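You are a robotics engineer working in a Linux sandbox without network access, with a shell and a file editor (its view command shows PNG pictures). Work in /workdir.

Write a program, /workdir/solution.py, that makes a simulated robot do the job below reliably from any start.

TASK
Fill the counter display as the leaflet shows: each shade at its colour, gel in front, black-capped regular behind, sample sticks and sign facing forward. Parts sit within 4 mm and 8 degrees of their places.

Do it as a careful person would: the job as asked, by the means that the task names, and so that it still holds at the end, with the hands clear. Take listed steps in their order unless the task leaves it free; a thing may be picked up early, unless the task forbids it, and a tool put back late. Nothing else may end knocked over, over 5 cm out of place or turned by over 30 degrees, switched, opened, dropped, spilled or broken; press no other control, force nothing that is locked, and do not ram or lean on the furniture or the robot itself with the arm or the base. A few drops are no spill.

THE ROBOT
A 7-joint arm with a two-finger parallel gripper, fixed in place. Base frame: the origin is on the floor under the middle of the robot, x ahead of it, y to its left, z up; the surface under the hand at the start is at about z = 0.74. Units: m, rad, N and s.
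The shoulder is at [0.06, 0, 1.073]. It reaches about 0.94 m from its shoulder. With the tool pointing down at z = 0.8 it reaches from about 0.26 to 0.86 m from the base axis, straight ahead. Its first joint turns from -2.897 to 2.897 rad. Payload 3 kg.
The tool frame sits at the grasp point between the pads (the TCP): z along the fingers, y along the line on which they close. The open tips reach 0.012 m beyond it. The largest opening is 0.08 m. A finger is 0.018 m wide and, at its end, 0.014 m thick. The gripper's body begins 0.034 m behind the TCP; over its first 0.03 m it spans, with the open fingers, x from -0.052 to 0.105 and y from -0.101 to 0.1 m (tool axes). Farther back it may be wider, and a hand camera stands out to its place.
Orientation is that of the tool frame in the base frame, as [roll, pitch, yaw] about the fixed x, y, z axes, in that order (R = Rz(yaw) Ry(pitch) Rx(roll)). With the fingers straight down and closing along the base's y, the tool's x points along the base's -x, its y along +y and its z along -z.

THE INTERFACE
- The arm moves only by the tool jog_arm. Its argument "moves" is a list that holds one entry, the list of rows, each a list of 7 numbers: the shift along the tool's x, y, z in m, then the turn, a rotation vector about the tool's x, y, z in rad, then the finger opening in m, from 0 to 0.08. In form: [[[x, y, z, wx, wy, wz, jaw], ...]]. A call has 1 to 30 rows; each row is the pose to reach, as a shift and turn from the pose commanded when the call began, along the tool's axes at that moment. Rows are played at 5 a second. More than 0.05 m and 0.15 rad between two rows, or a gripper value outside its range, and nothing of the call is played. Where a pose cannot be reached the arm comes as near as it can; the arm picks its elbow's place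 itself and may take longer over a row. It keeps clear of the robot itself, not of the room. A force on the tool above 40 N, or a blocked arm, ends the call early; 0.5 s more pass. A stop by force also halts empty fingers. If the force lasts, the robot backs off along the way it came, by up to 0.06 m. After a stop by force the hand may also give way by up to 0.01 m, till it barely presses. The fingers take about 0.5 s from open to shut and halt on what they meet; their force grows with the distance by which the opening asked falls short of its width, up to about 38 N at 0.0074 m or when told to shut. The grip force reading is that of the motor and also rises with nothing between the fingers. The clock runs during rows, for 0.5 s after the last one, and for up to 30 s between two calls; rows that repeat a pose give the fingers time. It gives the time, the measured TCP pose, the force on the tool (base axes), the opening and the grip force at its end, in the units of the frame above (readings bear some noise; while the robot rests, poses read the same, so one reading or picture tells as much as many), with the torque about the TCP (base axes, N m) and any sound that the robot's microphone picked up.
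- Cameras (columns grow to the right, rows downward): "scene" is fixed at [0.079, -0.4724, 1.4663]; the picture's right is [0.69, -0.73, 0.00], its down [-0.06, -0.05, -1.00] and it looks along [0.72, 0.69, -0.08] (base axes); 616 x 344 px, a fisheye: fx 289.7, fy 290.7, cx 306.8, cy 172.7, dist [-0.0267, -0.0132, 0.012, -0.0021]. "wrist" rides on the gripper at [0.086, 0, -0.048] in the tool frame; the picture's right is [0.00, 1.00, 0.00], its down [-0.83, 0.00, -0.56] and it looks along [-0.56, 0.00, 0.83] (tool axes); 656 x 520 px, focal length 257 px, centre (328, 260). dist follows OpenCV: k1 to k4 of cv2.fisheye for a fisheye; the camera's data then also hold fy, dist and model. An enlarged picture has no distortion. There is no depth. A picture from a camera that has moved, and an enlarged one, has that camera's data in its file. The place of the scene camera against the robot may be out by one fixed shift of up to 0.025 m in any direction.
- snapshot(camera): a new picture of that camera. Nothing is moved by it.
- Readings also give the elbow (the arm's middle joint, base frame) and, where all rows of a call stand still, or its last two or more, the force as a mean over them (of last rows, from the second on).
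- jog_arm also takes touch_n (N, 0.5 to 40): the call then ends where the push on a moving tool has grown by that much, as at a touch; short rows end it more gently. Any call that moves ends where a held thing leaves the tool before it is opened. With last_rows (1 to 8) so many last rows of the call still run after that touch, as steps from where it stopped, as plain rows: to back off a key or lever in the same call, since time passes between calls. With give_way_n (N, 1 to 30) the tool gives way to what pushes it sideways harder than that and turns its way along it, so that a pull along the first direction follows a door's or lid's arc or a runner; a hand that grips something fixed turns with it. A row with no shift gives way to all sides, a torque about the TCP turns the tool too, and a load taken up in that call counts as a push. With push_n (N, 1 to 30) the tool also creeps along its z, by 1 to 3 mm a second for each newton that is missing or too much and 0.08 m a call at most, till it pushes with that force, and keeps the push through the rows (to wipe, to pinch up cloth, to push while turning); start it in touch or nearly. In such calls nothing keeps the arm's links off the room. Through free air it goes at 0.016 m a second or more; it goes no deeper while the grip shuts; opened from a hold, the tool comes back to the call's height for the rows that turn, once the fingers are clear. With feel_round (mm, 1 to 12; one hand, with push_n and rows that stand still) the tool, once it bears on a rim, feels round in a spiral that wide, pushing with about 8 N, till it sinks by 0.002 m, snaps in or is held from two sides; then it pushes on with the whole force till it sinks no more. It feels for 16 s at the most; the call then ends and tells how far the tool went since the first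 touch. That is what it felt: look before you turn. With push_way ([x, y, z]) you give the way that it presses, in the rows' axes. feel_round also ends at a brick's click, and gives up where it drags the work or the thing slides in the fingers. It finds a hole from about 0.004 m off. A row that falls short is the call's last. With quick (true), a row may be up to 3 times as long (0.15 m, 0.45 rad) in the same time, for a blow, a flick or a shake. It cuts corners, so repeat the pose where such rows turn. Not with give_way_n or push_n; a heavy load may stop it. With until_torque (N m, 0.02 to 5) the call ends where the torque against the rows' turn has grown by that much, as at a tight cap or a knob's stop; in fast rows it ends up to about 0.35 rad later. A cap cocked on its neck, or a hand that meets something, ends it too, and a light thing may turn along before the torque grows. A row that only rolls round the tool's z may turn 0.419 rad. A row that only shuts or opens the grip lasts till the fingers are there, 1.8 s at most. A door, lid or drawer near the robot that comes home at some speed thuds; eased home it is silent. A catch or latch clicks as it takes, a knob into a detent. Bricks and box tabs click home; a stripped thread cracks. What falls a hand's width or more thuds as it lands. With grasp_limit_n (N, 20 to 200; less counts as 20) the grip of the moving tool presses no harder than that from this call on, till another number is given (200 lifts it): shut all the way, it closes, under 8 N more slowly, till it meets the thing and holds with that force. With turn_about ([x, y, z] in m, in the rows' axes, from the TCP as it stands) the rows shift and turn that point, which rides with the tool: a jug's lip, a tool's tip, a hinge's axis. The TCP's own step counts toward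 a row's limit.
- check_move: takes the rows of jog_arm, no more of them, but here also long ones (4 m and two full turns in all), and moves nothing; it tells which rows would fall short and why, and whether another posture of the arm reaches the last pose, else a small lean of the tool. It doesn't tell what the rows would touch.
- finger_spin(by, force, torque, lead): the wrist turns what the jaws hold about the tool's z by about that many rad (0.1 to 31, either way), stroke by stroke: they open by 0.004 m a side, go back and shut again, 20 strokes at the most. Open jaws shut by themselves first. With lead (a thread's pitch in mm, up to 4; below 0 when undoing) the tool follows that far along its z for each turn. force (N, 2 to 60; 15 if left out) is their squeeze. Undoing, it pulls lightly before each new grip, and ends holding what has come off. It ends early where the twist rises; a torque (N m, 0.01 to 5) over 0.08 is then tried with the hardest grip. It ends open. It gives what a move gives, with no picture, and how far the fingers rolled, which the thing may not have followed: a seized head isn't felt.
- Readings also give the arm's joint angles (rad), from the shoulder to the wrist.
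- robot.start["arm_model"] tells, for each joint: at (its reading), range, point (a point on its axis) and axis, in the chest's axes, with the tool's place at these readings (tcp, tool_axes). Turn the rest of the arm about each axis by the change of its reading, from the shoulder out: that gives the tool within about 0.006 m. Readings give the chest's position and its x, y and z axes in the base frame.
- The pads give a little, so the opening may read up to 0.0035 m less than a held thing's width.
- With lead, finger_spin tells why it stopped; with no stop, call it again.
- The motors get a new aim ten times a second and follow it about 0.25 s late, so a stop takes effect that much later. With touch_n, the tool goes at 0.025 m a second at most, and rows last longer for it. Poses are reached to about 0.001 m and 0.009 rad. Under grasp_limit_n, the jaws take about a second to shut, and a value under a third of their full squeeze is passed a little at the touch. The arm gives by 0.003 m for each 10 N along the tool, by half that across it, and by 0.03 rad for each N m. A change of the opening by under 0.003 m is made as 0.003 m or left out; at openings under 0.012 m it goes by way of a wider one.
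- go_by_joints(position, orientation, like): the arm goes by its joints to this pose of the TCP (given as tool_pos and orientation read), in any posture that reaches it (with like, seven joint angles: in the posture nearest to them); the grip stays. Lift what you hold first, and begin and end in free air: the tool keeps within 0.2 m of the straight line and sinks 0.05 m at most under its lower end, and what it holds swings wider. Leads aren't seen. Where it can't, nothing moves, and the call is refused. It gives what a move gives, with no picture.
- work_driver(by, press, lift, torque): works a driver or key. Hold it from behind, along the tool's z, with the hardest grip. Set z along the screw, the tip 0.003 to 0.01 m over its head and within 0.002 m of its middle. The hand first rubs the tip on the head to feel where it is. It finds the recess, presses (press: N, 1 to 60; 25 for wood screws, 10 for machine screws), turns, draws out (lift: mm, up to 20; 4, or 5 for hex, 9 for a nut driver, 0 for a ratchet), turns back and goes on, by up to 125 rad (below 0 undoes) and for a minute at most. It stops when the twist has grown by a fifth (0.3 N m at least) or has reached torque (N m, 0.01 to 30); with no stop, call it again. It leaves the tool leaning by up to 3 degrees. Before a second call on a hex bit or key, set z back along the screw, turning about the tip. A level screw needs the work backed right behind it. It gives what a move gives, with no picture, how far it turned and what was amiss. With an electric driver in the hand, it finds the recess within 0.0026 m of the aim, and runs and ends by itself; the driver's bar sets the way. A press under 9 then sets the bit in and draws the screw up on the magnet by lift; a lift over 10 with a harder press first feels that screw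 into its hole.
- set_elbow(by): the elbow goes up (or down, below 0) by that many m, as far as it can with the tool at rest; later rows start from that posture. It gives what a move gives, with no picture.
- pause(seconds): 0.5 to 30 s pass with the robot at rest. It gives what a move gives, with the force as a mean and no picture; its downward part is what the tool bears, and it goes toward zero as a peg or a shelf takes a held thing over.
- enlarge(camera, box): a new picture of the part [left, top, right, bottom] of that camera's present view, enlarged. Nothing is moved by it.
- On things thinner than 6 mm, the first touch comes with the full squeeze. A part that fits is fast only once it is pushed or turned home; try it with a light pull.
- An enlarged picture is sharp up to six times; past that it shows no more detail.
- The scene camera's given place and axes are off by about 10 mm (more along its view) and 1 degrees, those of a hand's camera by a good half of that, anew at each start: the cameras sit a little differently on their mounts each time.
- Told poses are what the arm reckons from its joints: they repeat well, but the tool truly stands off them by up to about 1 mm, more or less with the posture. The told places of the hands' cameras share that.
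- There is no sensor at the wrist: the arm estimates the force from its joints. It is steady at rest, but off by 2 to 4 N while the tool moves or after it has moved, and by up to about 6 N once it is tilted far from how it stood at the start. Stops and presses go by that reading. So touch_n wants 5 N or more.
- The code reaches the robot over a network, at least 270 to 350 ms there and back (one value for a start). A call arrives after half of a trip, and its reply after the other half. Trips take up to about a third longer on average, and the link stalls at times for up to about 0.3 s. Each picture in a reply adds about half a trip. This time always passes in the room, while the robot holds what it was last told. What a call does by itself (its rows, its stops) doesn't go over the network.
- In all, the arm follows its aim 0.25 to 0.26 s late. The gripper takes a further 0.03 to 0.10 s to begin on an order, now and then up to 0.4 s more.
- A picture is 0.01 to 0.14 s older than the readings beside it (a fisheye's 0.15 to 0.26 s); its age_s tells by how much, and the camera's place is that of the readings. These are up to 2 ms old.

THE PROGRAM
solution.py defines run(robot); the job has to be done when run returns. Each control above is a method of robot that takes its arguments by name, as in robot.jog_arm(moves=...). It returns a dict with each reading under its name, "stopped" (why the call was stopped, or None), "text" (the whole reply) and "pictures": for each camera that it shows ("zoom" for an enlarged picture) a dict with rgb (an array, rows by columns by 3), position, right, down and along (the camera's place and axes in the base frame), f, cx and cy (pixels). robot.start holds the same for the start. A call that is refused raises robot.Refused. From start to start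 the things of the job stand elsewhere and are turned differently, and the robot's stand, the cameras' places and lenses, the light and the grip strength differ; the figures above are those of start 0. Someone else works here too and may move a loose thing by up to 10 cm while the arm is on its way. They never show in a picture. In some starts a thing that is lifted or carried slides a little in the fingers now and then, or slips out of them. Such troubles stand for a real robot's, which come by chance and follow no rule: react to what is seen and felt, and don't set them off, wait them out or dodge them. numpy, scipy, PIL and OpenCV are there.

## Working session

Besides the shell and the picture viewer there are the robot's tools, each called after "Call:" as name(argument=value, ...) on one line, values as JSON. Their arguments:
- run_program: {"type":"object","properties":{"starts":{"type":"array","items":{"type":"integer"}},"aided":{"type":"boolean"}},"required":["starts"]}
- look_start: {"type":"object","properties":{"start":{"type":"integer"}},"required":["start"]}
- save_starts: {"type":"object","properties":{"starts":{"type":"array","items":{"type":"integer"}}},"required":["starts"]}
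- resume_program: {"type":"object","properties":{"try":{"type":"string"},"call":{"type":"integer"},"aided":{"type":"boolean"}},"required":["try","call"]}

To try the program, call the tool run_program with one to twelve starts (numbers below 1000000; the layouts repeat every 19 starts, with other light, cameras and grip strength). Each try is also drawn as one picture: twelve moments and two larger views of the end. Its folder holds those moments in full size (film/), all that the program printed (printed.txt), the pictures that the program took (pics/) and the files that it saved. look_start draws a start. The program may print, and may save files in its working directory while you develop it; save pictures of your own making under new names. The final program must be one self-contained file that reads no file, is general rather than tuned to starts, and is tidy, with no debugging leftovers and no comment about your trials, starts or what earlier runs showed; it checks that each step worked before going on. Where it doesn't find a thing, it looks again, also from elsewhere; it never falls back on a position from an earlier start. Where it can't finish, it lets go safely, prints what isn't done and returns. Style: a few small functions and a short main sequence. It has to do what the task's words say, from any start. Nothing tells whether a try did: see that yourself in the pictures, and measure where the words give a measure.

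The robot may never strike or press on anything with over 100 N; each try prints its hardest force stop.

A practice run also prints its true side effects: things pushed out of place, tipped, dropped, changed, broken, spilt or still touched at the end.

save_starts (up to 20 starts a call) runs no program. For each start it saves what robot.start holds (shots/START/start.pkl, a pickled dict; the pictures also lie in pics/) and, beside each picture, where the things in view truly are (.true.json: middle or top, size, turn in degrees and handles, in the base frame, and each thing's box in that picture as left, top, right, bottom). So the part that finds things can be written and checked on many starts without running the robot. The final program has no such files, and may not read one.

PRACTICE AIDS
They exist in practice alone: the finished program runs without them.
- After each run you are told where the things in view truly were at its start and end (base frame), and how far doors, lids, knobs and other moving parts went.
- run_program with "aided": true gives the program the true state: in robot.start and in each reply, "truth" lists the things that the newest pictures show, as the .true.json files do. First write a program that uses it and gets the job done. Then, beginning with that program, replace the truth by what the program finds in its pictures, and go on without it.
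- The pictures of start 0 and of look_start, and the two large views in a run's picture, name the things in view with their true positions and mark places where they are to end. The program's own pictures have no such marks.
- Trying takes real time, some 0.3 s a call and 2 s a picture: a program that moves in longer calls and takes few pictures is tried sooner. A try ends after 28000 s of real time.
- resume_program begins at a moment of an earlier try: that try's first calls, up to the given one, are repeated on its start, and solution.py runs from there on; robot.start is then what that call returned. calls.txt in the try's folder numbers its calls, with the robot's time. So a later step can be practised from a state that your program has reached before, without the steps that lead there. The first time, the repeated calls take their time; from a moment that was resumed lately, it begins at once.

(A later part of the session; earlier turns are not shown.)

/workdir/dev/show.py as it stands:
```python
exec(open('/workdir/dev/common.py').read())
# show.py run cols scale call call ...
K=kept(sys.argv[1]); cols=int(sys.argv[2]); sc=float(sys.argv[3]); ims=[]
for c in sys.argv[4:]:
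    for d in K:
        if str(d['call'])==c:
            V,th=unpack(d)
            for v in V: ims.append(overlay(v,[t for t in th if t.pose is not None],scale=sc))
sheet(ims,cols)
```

```bash
cd /workdir; L=runs/010_start14/log.txt; head -24 $L | cut -c1-150; grep -v 'try\|level\|bottom\|held\|look\|found' $L | sed -n 3,200p | cut -c1-140 | awk '{k=$2 $3; if(k!=p||n<2) print; n=(k==p)?n+1:0; p=k}' | head -60; python3 dev/show.py 010_start15 2 1 24 41
```

```text
[18] display [238.36 624.38 740.11  -0.08   0.01   0.06] 0.87 eye [ 3.09 -0.64  2.09 -0.06  0.3  -0.08]
[18]   found green regular 0.77 [320.98  61.7   17.09  68.89  70.8   70.69]
[18]   found blue gel 0.85 [-161.07 -134.17   15.9    91.33    0.09    0.26]
[18] sign 2 0.46 take (-60 152 134 h-90 t1>17) leave (-60 68 170 h-90 t0>177)
[21]   look 0.90 [-0.68 -1.21  0.24 -0.42 -0.08 -0.21]
[24]   grip 3.00 [1.  0.9 0.6] [ 1.48  1.04 -0.11  0.96  0.11  1.15  1.38]
[26]   held 0.74 [ 0.84  0.01 -1.39 -0.28  1.07  0.19] display 0.87 [-0.1   0.08 -0.41]
[28]   try [0. 0.] end [ 0.8   0.3  -2.17 -0.04 -0.29  0.21] [1.8 0.  0.1]
[29]   level [ 0.93  0.13 -3.34  0.1  -0.32  0.04] [0.7 1.5 1.6]
[30]   bottom [ 0.34  0.68 -9.84 -0.02 -0.32  0.04] [ 0.9 -0.2  1.8]
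[33]   try [ 0.   -0.35] end [-0.07 -0.26 -3.58  0.08 -0.    0.16] [ 0.1 -0.7  0.2]
[34]   level [ 0.47 -0.2   1.81 -0.02  0.71 -0.37] [ 1.6 -0.9 -0.9]
[35]   bottom [  0.07   0.73 -10.56  -0.02   0.08  -0.25] [2.  0.6 0.9]
[38]   try [0.   0.35] end [ 0.11  0.44 -2.97 -0.04 -0.    0.21] [0.9 0.7 0.8]
[39]   level [-0.59 -0.14 -4.67 -0.08  0.19 -0.19] [ 1.7 -0.6  0.5]
[40]   bottom [ -0.23   0.06 -10.66  -0.08   0.08  -0.19] [ 0.8 -1.2  1.8]
[43]   held 0.70 [ 0.86  0.09 -0.29 -0.27 -1.82  0.1 ] display 0.92 [0.14 0.04 0.16]
[45]   try [ 0. -0.] end [ 0.58 -0.08 -2.78  0.17 -0.23 -0.1 ] [-0.1 -0.8 -0.1]
[46]   level [1.54 1.49 2.49 0.35 0.25 0.07] [ 2.1 -0.9 11.1]
[47]   bottom [ 2.36  1.39  1.61  0.24 -0.26  0.02] [ 0.5  0.1 -0.5]
[50]   try [ 0.35 -0.7 ] end [-0.35 -0.43 -0.56 -0.34 -0.52 -0.03] [-1.9 -1.3  2.8]
[53]   try [-0.35  0.7 ] end [-0.14 -0.17 -0.41  0.06 -0.34 -0.04] [-1.7 -0.9  4.6]
[56]   held 0.54 [ 0.06 -0.02 -0.43  0.08  1.23 -0.03] display 0.94 [-0.09 -0.14 -0.12]
[58]   try [-0. -0.] end [-0.05  0.15 -2.5  -0.14  0.05 -0.12] [ 0.2  0.7 -1. ]
[24]   grip 3.00 [1.  0.9 0.6] [ 1.48  1.04 -0.11  0.96  0.11  1.15  1.38]
[154] TROUBLE the sign does not go in
[156]   set down 3.48
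[158] sign 6 0.00 take (122 -239 129 h90 t1>92) leave (60 67 170 h90 t0>25)
[162] TROUBLE the sign is not where it was
[174] GIVE UP sign
[174] pink stick 3 3.07 take (228 141 97 h0 t31>1) leave (-110 32 133 h0 t30>0)
[180]   grip 12.20 [ 0.2 -1.2  1.2] [ 0.94  1.19  0.21  0.97  0.25  0.5  -0.8 ]
[200] orange stick 3 2.42 take (-228 141 97 h0 t26>0) leave (-66 33 133 h-0 t25>0)
[206]   grip 12.20 [1.1 0.5 1.1] [ 1.73  0.82 -0.1   1.65  0.09  0.18  0.03]
[267] GIVE UP yellow stick
[267] green stick 4 0.17 take (-185 142 97 h0 t16>0) leave (22 33 133 h0 t15>0)
[273]   grip 12.20 [1.5 3.  1.7] [ 1.65  0.83 -0.08  1.55  0.12  0.43 -0.07]
[285] blue stick 4 0.77 take (-271 141 97 h-0 t16>-1) leave (66 32 133 h-0 t15>0)
[291]   grip 12.20 [ 2.1  0.5 -0.6] [ 1.78  0.85 -0.1   1.5   0.06  0.48  0.11]
[301] purple stick 3 1.10 take (185 141 97 h0 t27>0) leave (110 32 133 h-0 t25>0)
[307]   grip 12.20 [ 2.2 -0.1  1.8] [ 1.09  1.1   0.03  1.09  0.39  0.53 -0.77]
[371] pink regular 438 0.01 take (-205 66 82 h30 t8>30) leave (-110 -7 110 h0 t8>1)
[377]   grip 17.90 [ 0.9 -0.9  0.1] [ 1.54  0.71  0.07  1.73  0.04  0.58 -0.55]
[383] orange regular 1131 0.90 take (-268 1 82 h60 t8>60) leave (-66 -8 110 h45 t8>45)
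[389]   grip 17.90 [1.  0.1 0.9] [ 1.49  0.59  0.21  1.96 -0.01  0.52 -0.95]
[399] yellow regular 1772 1.20 take (317 -144 74 h105 t8>105) leave (-22 -8 110 h90 t8>89)
[405]   grip 17.90 [ 0.4 -0.5 -0.3] [ 0.69  0.83  0.08  1.49  0.01  0.95 -2.66]
[422] green regular 2 4.20 take (335 61 27 h92 t22>-41) leave (-275 -231 26 h-71 t21>156)
[428] TROUBLE the arm was stopped (stopped in row 11: the force on the tool changed by as much as was asked; the commanded pose now lies on 
[429] GIVE UP green regular
[429] blue regular 96 0.01 take (205 66 82 h-30 t8>-30) leave (66 -8 110 h0 t8>-0)
[436]   grip 17.90 [1.6 0.1 0.5] [ 1.21  1.03 -0.22  1.16  0.24  0.83 -0.09]
[442] purple regular 501 0.72 take (237 -179 74 h75 t16>75) leave (110 -8 110 h45 t16>45)
[448]   grip 17.70 [ 1.8 -0.7  0.3] [ 0.61  0.63  0.17  1.86  0.18  0.81 -2.26]
[454] pink gel 65 0.61 take (194 -91 75 h120 t8>120) leave (-110 -55 85 h-0 t8>-0)
[460]   grip 17.90 [ 0.4  0.1 -0.3] [ 0.7   0.73  0.28  1.68 -0.17  0.88 -2.62]
[467] orange gel 285 2.91 take (368 -64 67 h-75 t8>-75) leave (-66 -55 85 h0 t8>0)
[473]   grip 17.90 [ 1.2 -0.1  0.4] [ 0.95  1.04 -0.2   1.18  0.14  0.82  0.51]
[479] yellow gel 227 2.91 take (-211 -95 75 h-60 t8>-60) leave (-22 -55 85 h0 t8>0)
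[485]   grip 17.70 [1.6 0.9 1.4] [ 1.76  0.4  -0.11  2.32 -0.22  0.38  1.33]
[491] green gel 102 2.91 take (-283 68 75 h0 t8>0) leave (22 -55 85 h0 t8>0)
[497]   grip 17.70 [ 0.5 -0.7  0.1] [ 1.68  0.75  0.05  1.7  -0.1   0.57  0.22]
[504] blue gel 11 3.75 take (-161 -196 24 h15 t33>-139) leave (-322 -248 25 h-56 t33>150)
[510]   grip 16.90 [ 1.6 -1.   1.4] [ 1.79  0.5  -0.15  2.27 -0.35  0.87  0.18]
[512]   set down -2.18
[513] blue gel 220 0.30 take (-323 -248 17 h109 t51>-71) leave (-297 -240 62 h90 t40>90)
[517] TROUBLE the blue gel has shifted
[518] blue gel 220 0.30 take (-320 -249 18 h128 t51>-52) leave (-297 -240 62 h90 t40>90)
[519] blue gel 220 0.30 take (-320 -249 18 h128 t51>-52) leave (-297 -239 62 h120 t40>120)
[520] blue gel 220 0.30 take (-320 -249 18 h128 t51>-52) leave (-298 -237 62 h150 t40>150)
[540]   grip 31.50 [ 0.3 -0.6  0.2] [ 0.29  1.31  1.19  2.43 -1.44  1.04 -1.23]
[542]   set down -0.80
[543] blue gel 220 0.30 take (-323 -207 18 h108 t51>-72) leave (-297 -240 62 h90 t40>90)
[549]   grip 17.50 [ 1.6 -0.3  1.9] [ 1.16  0.99  1.01  2.26 -1.61  1.68 -0.21]
[551]   set down 0.48
[552] blue gel 147 2.91 take (-301 -240 68 h120 t8>120) leave (66 -55 85 h0 t8>0)
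[558]   grip 17.70 [ 2.5 -0.4  2. ] [ 0.26  1.19  1.32  2.56 -1.43  1.03 -0.96]
[565] purple gel 220 1.54 take (-209 -34 75 h-30 t8>-30) leave (110 -55 86 h30 t8>30)
[571]   grip 17.70 [ 1.7  0.  -0.3] [ 0.58  0.98  1.09  2.04 -1.32  0.9   1.39]
[580] end cpu 55.67
```

View /workdir/dev/m.png

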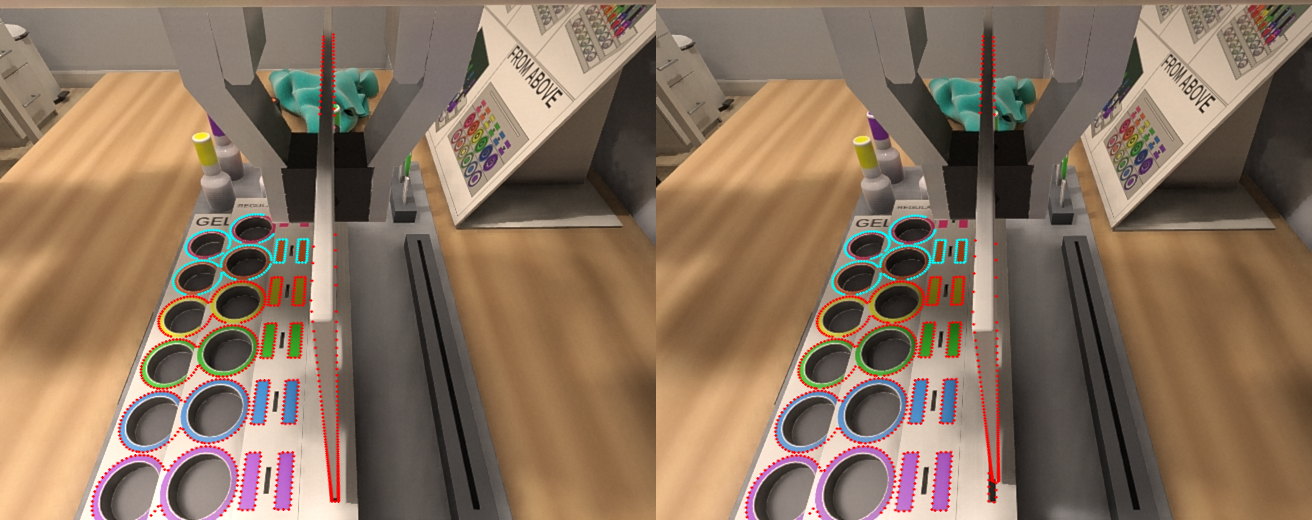

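```bash
cd /workdir; wc -l dev/p/*.py dev/x_log.py; cat dev/build.sh; cat dev/p/00* dev/p/10_geom.py dev/p/20_shapes.py dev/p/30_view.py 2>/dev/null
```

```text
   65 dev/p/10_geom.py
  102 dev/p/20_shapes.py
  171 dev/p/30_view.py
   53 dev/p/40_find.py
  123 dev/p/45_search.py
  117 dev/p/50_arm.py
   93 dev/p/60_plan.py
  281 dev/p/70_job.py
   25 dev/x_log.py
 1030 total
#!/bin/bash
# build.sh dev|final [extra files appended after the parts]; lines with "#D " are dev-only
cd /workdir; mode=$1; shift
if [ $mode = dev ]; then cat dev/p/*.py dev/x_log.py "$@" | sed 's/#D //' > solution.py
else cat dev/p/*.py | grep -v '#D ' > solution.py; fi
python3 -c "import ast;ast.parse(open('solution.py').read())"; wc -l solution.py
"""Fills the stepped counter display in the leaflet's order: sign, sticks, regular, gel.

Poses are 4 x 4 matrices in the base frame.  The display's frame has x along its rows (pink to
purple), y toward its back and its origin on the counter.  A part's frame has z along the part,
from its foot up; sticks and sign face along their -y.
"""
import functools
import itertools
from collections import namedtuple

import cv2
import numpy as np
from scipy.ndimage import gaussian_filter1d, map_coordinates
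from scipy.spatial.transform import Rotation

inv, norm, rad = np.linalg.inv, np.linalg.norm, np.radians
MM = 0.001
UP = np.array([0.0, 0.0, 1.0])


# ---------------------------------------------------------------- poses

def pose(position=(0, 0, 0), axes=np.eye(3)):
    matrix = np.eye(4)
    matrix[:3, :3], matrix[:3, 3] = axes, position
    return matrix


def shift(x=0.0, y=0.0, z=0.0):
    return pose((x, y, z))


def turn(x=0.0, y=0.0, z=0.0):
    return pose(axes=Rotation.from_rotvec([x, y, z]).as_matrix())


def raised(place, by):
    return shift(z=by) @ place


def from_vector(v):
    return shift(*v[:3]) @ turn(*v[3:])


def to_vector(matrix):
    return np.r_[matrix[:3, 3], Rotation.from_matrix(matrix[:3, :3]).as_rotvec()]


def carry(matrix, points):
    return np.asarray(points) @ matrix[:3, :3].T + matrix[:3, 3]


def unit(v):
    return v / (norm(v, axis=-1, keepdims=True) + 1e-12)


def along(position, z, x):
    """The frame at a position with this z axis, and its x axis as near to x as can be."""
    y = unit(np.cross(z, x))
    return pose(position, np.column_stack([np.cross(y, z), y, z]))


def lean_of(matrix):
    return np.arccos(np.clip(matrix[2, 2], -1, 1))


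# ---------------------------------------------------------------- the kit, as convex pieces (mm)

Piece = namedtuple("Piece", "paint points")

# Hue and its tolerance in degrees, and the least saturation.
SHADES = {"pink": (334, 20, 0.25), "orange": (16, 13, 0.42), "yellow": (64, 18, 0.28),
          "green": (118, 22, 0.25), "blue": (219, 27, 0.30), "purple": (279, 24, 0.22)}
PAINTS = dict(SHADES, leaf=(135, 40, 0.12), cloth=(175, 18, 0.3), wood=(33, 13, 0.16))
COLUMN = {shade: (i - 2.5) * 44 for i, shade in enumerate(SHADES)}
# For each kind of part: y of its row, height of the rim and depth of the hole.
ROWS = {"sign": (67.5, 60, 16), "stick": (32.5, 60, 16), "regular": (-7.5, 48, 12), "gel": (-55.5, 30, 12)}
COUNTER_Z, BOARD, CELL = 0.74, 8 * MM, 2 * MM


def box(paint, x, y, z):
    return Piece(paint, np.array(list(itertools.product(x, y, z))) * MM)


def lathe(paint, profile, x=0, y=0):
    a = np.arange(40) * np.pi / 20
    rings = [np.column_stack([x + r * np.cos(a), y + r * np.sin(a), 0 * a + z]) for z, r in profile]
    return Piece(paint, np.vstack(rings) * MM)


def nail_tip(paint, foot):
    a = np.linspace(0, np.pi, 9)
    profile = [(0.2, 1.9), (1.6, 3.3), (4.2, 4.8), (8.4, 5.85), (14, 6.1), (24, 6.1)]
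    rings = [np.column_stack([r * np.cos(a), -0.55 * r * np.sin(a), 0 * a + foot + z]) for z, r in profile]
    return Piece(paint, np.vstack(rings) * MM)


def shape_of(kind, shade):
    body = [(0, 15), (0.6, 15.7), (2, 16.45), (30, 16.4), (33, 14.8), (37, 10.7), (40.5, 7.2)]
    if kind == "regular":
        return [lathe(shade, body), lathe("dark", [(41, 9.45), (82.5, 8.85), (83.6, 8.3), (84, 7)]),
                lathe(shade, [(84.1, 4)])]
    if kind == "gel":
        return [lathe("white", body), lathe("white", [(41, 9.5), (51.7, 9.45)]), lathe(shade, [(51.7, 9.5), (75, 9.15)]),
                lathe("white", [(75, 9.1), (76.3, 8.7), (77, 7.6)]), lathe(shade, [(77.2, 7.5)])]
    if kind == "stick":
        return [box("white", (-6.05, 6.05), (-1, 1), (0, 45.7)), nail_tip(shade, 46), nail_tip(shade, 76)]
    return [box("leaf", (-120, 120), (-1.5,), (0, 140)), box("white", (-120, 120), (-1.5, 1.5), (140,)),
            *(box("white", (x,), (-1.5, 1.5), (0, 140)) for x in (-120, 120))]


def display_shape():
    pieces = [box("dark", (-120.6, 120.6), (65.6, 69.4), (60,))]
    for shade, x in COLUMN.items():
        pieces += [lathe(shade, [(ROWS[row][1] + 0.3, 21.15)], x, ROWS[row][0]) for row in ("gel", "regular")]
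        pieces += [box(shade, (x - 14, x + 14), (y - 4, y + 4), (60.3,)) for y in (23.5, 41.5)]
    return pieces


def steps_shape():
    return [box(None, (-158, 158), (front, 80), (8, top)) for front, top in ((-80, 30), (-32, 48), (16, 60))]


def board_shape():
    """The board under the display, and the racks on it."""
    return [box(None, (-301, 301), (-98, 188), (0, 8)), box(None, (-295, 295), (132, 164), (8, 26))]


def finger_shape(width):
    half = width / 2 / MM
    return [Piece(None, np.vstack([box(None, x, (s * (half + inner), s * (half + outer)), (z,)).points
                                   for x, inner, outer, z in sections]))
            for s in (-1, 1)
            for sections in ([((-9, 9), -0.5, 15, 12), ((-9, 9), -0.5, 15, -8)],
                             [((-9, 9), 5, 15, -4), ((-11, 11), 13, 27, -26), ((-11, 11), 13, 27, -40)])]


def crust(x, y, z, pitch=7):
    """Points all over the faces of a box."""
    points = box(None, *(np.linspace(a, b, int(abs(b - a) / pitch) + 2) for a, b in (x, y, z))).points
    return points[np.any((points == points.min(0)) | (points == points.max(0)), axis=1)]


# The gripper's body, the block on its back, the camera and its stalk, and the wrist.
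HAND = np.vstack([crust((-21, 21), (-101, 101), (-34, -60)), crust((-30, 30), (-101, 101), (-60, -100), 10),
                  crust((-52, -28), (-13, 13), (-50, -96)), crust((72, 115), (-17, 17), (-44, -88)),
                  crust((30, 72), (-10, 10), (-62, -96)), crust((-44, 44), (-44, 44), (-105, -250), 15)])
BELLY = box(None, (0,), range(-100, 101, 20), range(-40, 201, 20)).points


@functools.lru_cache
def hand_points(width):
    fingers = [(x, side * (width / 2 / MM + y), z) for side in (-1, 1) for x in (-9, -3, 3, 9) for z in range(12, -31, -6)
               for y in np.linspace(0, min(18 - z / 3, 27), 4)]
    return np.vstack([np.array(fingers) * MM, HAND])


class Thing:
    """Something with a known shape, and the pose in which it was last seen."""

    def __init__(self, kind, shade=None):
        self.kind, self.shade, self.pose, self.seated = kind, shade, None, False
        self.pieces = display_shape() if kind == "display" else shape_of(kind, shade)
        self.name = f"{shade} {kind}" if shade else kind
        self.points = np.vstack([piece.points for piece in self.pieces])
        self.bottle, self.length = kind in ("gel", "regular"), self.points[:, 2].max()


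# ---------------------------------------------------------------- pictures

class Eye:
    """What is learnt about the hand camera: its error on the mount and its colour cast."""

    def __init__(self, tool, picture):
        self.on_tool = inv(tool) @ told_pose(picture)
        self.error, self.gain = np.eye(4), np.ones(3, np.float32)


def told_pose(picture):
    axes = np.column_stack([picture["right"], picture["down"], picture["along"]])
    return pose(picture["position"], Rotation.from_matrix(axes).as_matrix())


class View:
    """One picture of the hand camera, with its geometry and maps of the paints in it."""

    def __init__(self, eye, picture, width):
        self.eye, self.raw, self.told = eye, picture["rgb"], told_pose(picture)
        self.f, self.centre = picture["f"], np.array([picture["cx"], picture["cy"]]) - 0.5
        self.tool, self.fingers = self.told @ inv(eye.on_tool), finger_shape(width)
        self.size = np.array(self.raw.shape[1::-1])
        self.develop()

    def develop(self):
        self.rgb = cv2.GaussianBlur(self.raw * self.eye.gain / 255, (0, 0), 0.7)
        self.hsv, self.maps = cv2.cvtColor(self.rgb, cv2.COLOR_RGB2HSV), {}
        self.free = np.ones(self.raw.shape[:2], np.uint8)
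        for piece in self.fingers + [box(None, (-22, 22), (-100, 100), (-33, -45))]:
            outline = cv2.convexHull(self.pixels(carry(self.tool, piece.points)).astype(np.int32))
            cv2.fillConvexPoly(self.free, outline, 0)
            cv2.polylines(self.free, [outline], True, 0, int(self.f / 50))

    def origin(self):
        return (self.told @ self.eye.error)[:3, 3]

    def pixels(self, points, error=None):
        local = carry(inv(self.told @ (self.eye.error if error is None else error)), points)
        return np.clip(local[..., :2] / np.maximum(local[..., 2:], 1e-3) * self.f + self.centre, -3e4, 3e4)

    def at(self, image, pixels):
        """The image's values at these pixels; 0 outside of it."""
        index = np.rint(pixels).astype(int)
        inside = np.all((index >= 0) & (index < self.size), axis=-1)
        index[~inside] = 0
        return image[index[..., 1], index[..., 0]] * inside

    def paint(self, name):
        """How much each pixel looks like this paint, from 0 to 1."""
        if name not in self.maps:
            hue, saturation, value = cv2.split(self.hsv)
            if name == "dark":
                self.maps[name] = ramp(value, 0.42, 0.24) * ramp(saturation * value, 0.16, 0.10)
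            elif name == "white":
                self.maps[name] = ramp(saturation, 0.30, 0.16) * ramp(value, 0.22, 0.34)
            else:
                middle, tolerance, least = PAINTS[name]
                off = np.abs((hue - middle + 180) % 360 - 180)
                self.maps[name] = (ramp(off, tolerance + 3, tolerance - 3) * ramp(saturation, least, least + 0.15)
                                   * ramp(saturation * value, 0.03, 0.10))
            if name == "leaf":
                self.maps[name] = np.maximum(self.maps[name], 0.8 * self.paint("dark"))
        return self.maps[name]


def ramp(x, zero, one):
    return np.clip((x - zero) / (one - zero), 0, 1)


# ---------------------------------------------------------------- fitting outlines to pictures

def outline_points(view, thing, place, others, floor):
    """Visible points on the outlines of a thing's pieces: paint, point on the thing, pixel normal."""
    drawn = [(piece, where, owner) for owner, where in [(thing, place)] + [(t, t.pose) for t in others]
             for piece in owner.pieces]
    origin = view.origin()
    drawn.sort(key=lambda d: -norm(carry(d[1], d[0].points.mean(0)) - origin) - {"display": 2, "sign": 1}.get(d[2].kind, 0))
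    order, hulls = np.zeros(view.free.shape, np.int16), []
    for k, (piece, where, _) in enumerate(drawn, 1):
        pixels = view.pixels(carry(where, piece.points))
        corners = cv2.convexHull(pixels.astype(np.float32), returnPoints=False)[:, 0]
        cv2.fillConvexPoly(order, np.rint(pixels[corners] * 4).astype(np.int32), k, shift=2)
        hulls.append((piece.points[corners], pixels[corners]))
    paints = np.array([None] + [piece.paint for piece, _, _ in drawn])
    for k, ((piece, _, owner), (points, pixels)) in enumerate(zip(drawn, hulls), 1):
        if owner is not thing:
            continue
        sides, steps = np.roll(pixels, -1, 0) - pixels, np.roll(points, -1, 0) - points
        run = np.r_[0, np.cumsum(norm(steps, axis=1))]
        stations = np.arange(0.5 * MM, run[-1], max(1.2 * MM, run[-1] / 150, 3 * norm(place[:3, 3] - origin) / view.f))
        side = np.searchsorted(run, stations) - 1
        samples = points[side] + steps[side] * ((stations - run[side]) / np.diff(run)[side])[:, None]
        normals = unit(sides[side][:, ::-1] * [1, -1])
        world = carry(place, samples)
        spots = view.pixels(world)
        inner, outer = view.at(order, spots - 1.5 * normals), view.at(order, spots + 2 * normals)
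        seen = (inner == k) & (outer <= k) & (paints[outer] != piece.paint) & (world[:, 2] > floor)
        seen &= (view.at(view.free, spots + 4 * normals) > 0) & (view.at(view.free, spots - 4 * normals) > 0)
        if seen.any():
            yield piece.paint, samples[seen], normals[seen]


def find_edges(view, paint, spots, normals, reach, inset):
    """Along each normal, the offset in pixels at which the paint ends, and how clear that edge is."""
    steps = np.arange(-np.ceil(reach) - 3, np.ceil(reach) + 3.1, 0.5)
    line = np.moveaxis(spots[:, None] + normals[:, None] * steps[:, None], -1, 0)[::-1]
    rgb = np.stack([map_coordinates(view.rgb[..., c], line, order=1, mode="nearest") for c in range(3)], -1)
    painted = map_coordinates(view.paint(paint), line, order=1, mode="nearest")
    slope = norm(gaussian_filter1d(rgb, 1.2, axis=1, order=1), axis=2) * 2
    middle, after = slope[:, 5:-5], painted[:, 10:]
    # Gloss pales a paint toward its edge, so paint farther in counts too.
    before = np.maximum(painted[:, :-10], 0.5 * view.at(view.paint(paint), spots - inset * normals)[:, None])
    peak = (middle >= slope[:, 4:-6]) & (middle >= slope[:, 6:-4])
    clear = middle * peak * before * (1 - after * (0.6 if paint in ("white", "dark") else 0.95))
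    best = np.argmax(np.sqrt(clear) * np.exp(-0.7 * (steps[5:-5] / reach) ** 2), axis=1)
    row = np.arange(len(spots))
    left, top, right = (slope[row, best + 5 + d] for d in (-1, 0, 1))
    fine = np.clip(0.25 * (left - right) / np.minimum(left - 2 * top + right, -1e-9), -0.25, 0.25)
    return steps[best + 5] + fine, ramp(clear[row, best], 0.004, 0.03)


def fit(views, thing, start, doubt, others=(), pivot=None, reaches=(5, 3, 2, 1, 1), floor=0.0, calibrate=False):
    """Moves a thing's model onto its edges in the views.

    doubt tells how far (mm, degrees) it may be from start along and about the pivot's axes.
    Gives its pose and the share of its outline that has an edge under it.  With calibrate, the
    camera's error on its mount is solved for too.
    """
    pivot, eye = start if pivot is None else pivot, views[0].eye
    sigma = np.r_[np.array(doubt[:3]) * MM, rad(doubt[3:])]
    x, behind = np.zeros(6), inv(pivot) @ start
    if calibrate:
        x, sigma = np.r_[x, to_vector(eye.error)], np.r_[sigma, [6 * MM] * 3, [0.012] * 3]

    def place(x):
        return pivot @ from_vector(x[:6]) @ behind

    def misses(x):
        where, error = place(x), from_vector(x[6:]) if calibrate else None
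        return np.concatenate([np.sum((view.pixels(carry(where, points), error) - edges) * normals, 1)
                               for view, points, normals, edges in found])

    for reach in reaches:
        found, trust, grain = [], [], []
        for view in views:
            scale = view.f * MM / norm(carry(place(x), thing.pieces[0].points.mean(0)) - view.origin())
            rows = []
            for paint, points, normals in outline_points(view, thing, place(x), others, floor):
                spots = view.pixels(carry(place(x), points))
                offsets, clear = find_edges(view, paint, spots, normals, max(reach * scale, 2), 6 * scale)
                rows.append((points, normals, spots + normals * offsets[:, None]))
                trust.append(clear)
                grain.append(np.full(len(clear), 0.4 + 0.2 * reach * scale))
            if rows:
                found.append((view, *map(np.vstack, zip(*rows))))
        if not found:
            return start, 0.0
        trust, grain = np.concatenate(trust), np.concatenate(grain)
        miss, origin = misses(x), x.copy()
        slopes = np.column_stack([(misses(x + 1e-5 * e) - miss) / 1e-5 for e in np.eye(len(x))])
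        for k in range(8):
            left = (miss + slopes @ (x - origin)) / grain
            weight = trust / (1 + (left / max(1, 3 - k)) ** 2) ** 2 / (3 * grain) ** 2
            stiffness = slopes.T @ (slopes * weight[:, None]) + np.diag(sigma ** -2.0)
            x = x - np.linalg.solve(stiffness, slopes.T @ (weight * left * grain) + x / sigma ** 2)
        if calibrate:
            eye.error = from_vector(x[6:])
    return place(x), np.sum((trust > 0.25) * (np.abs(left) < 1.7)) / (len(trust) + 5)
```

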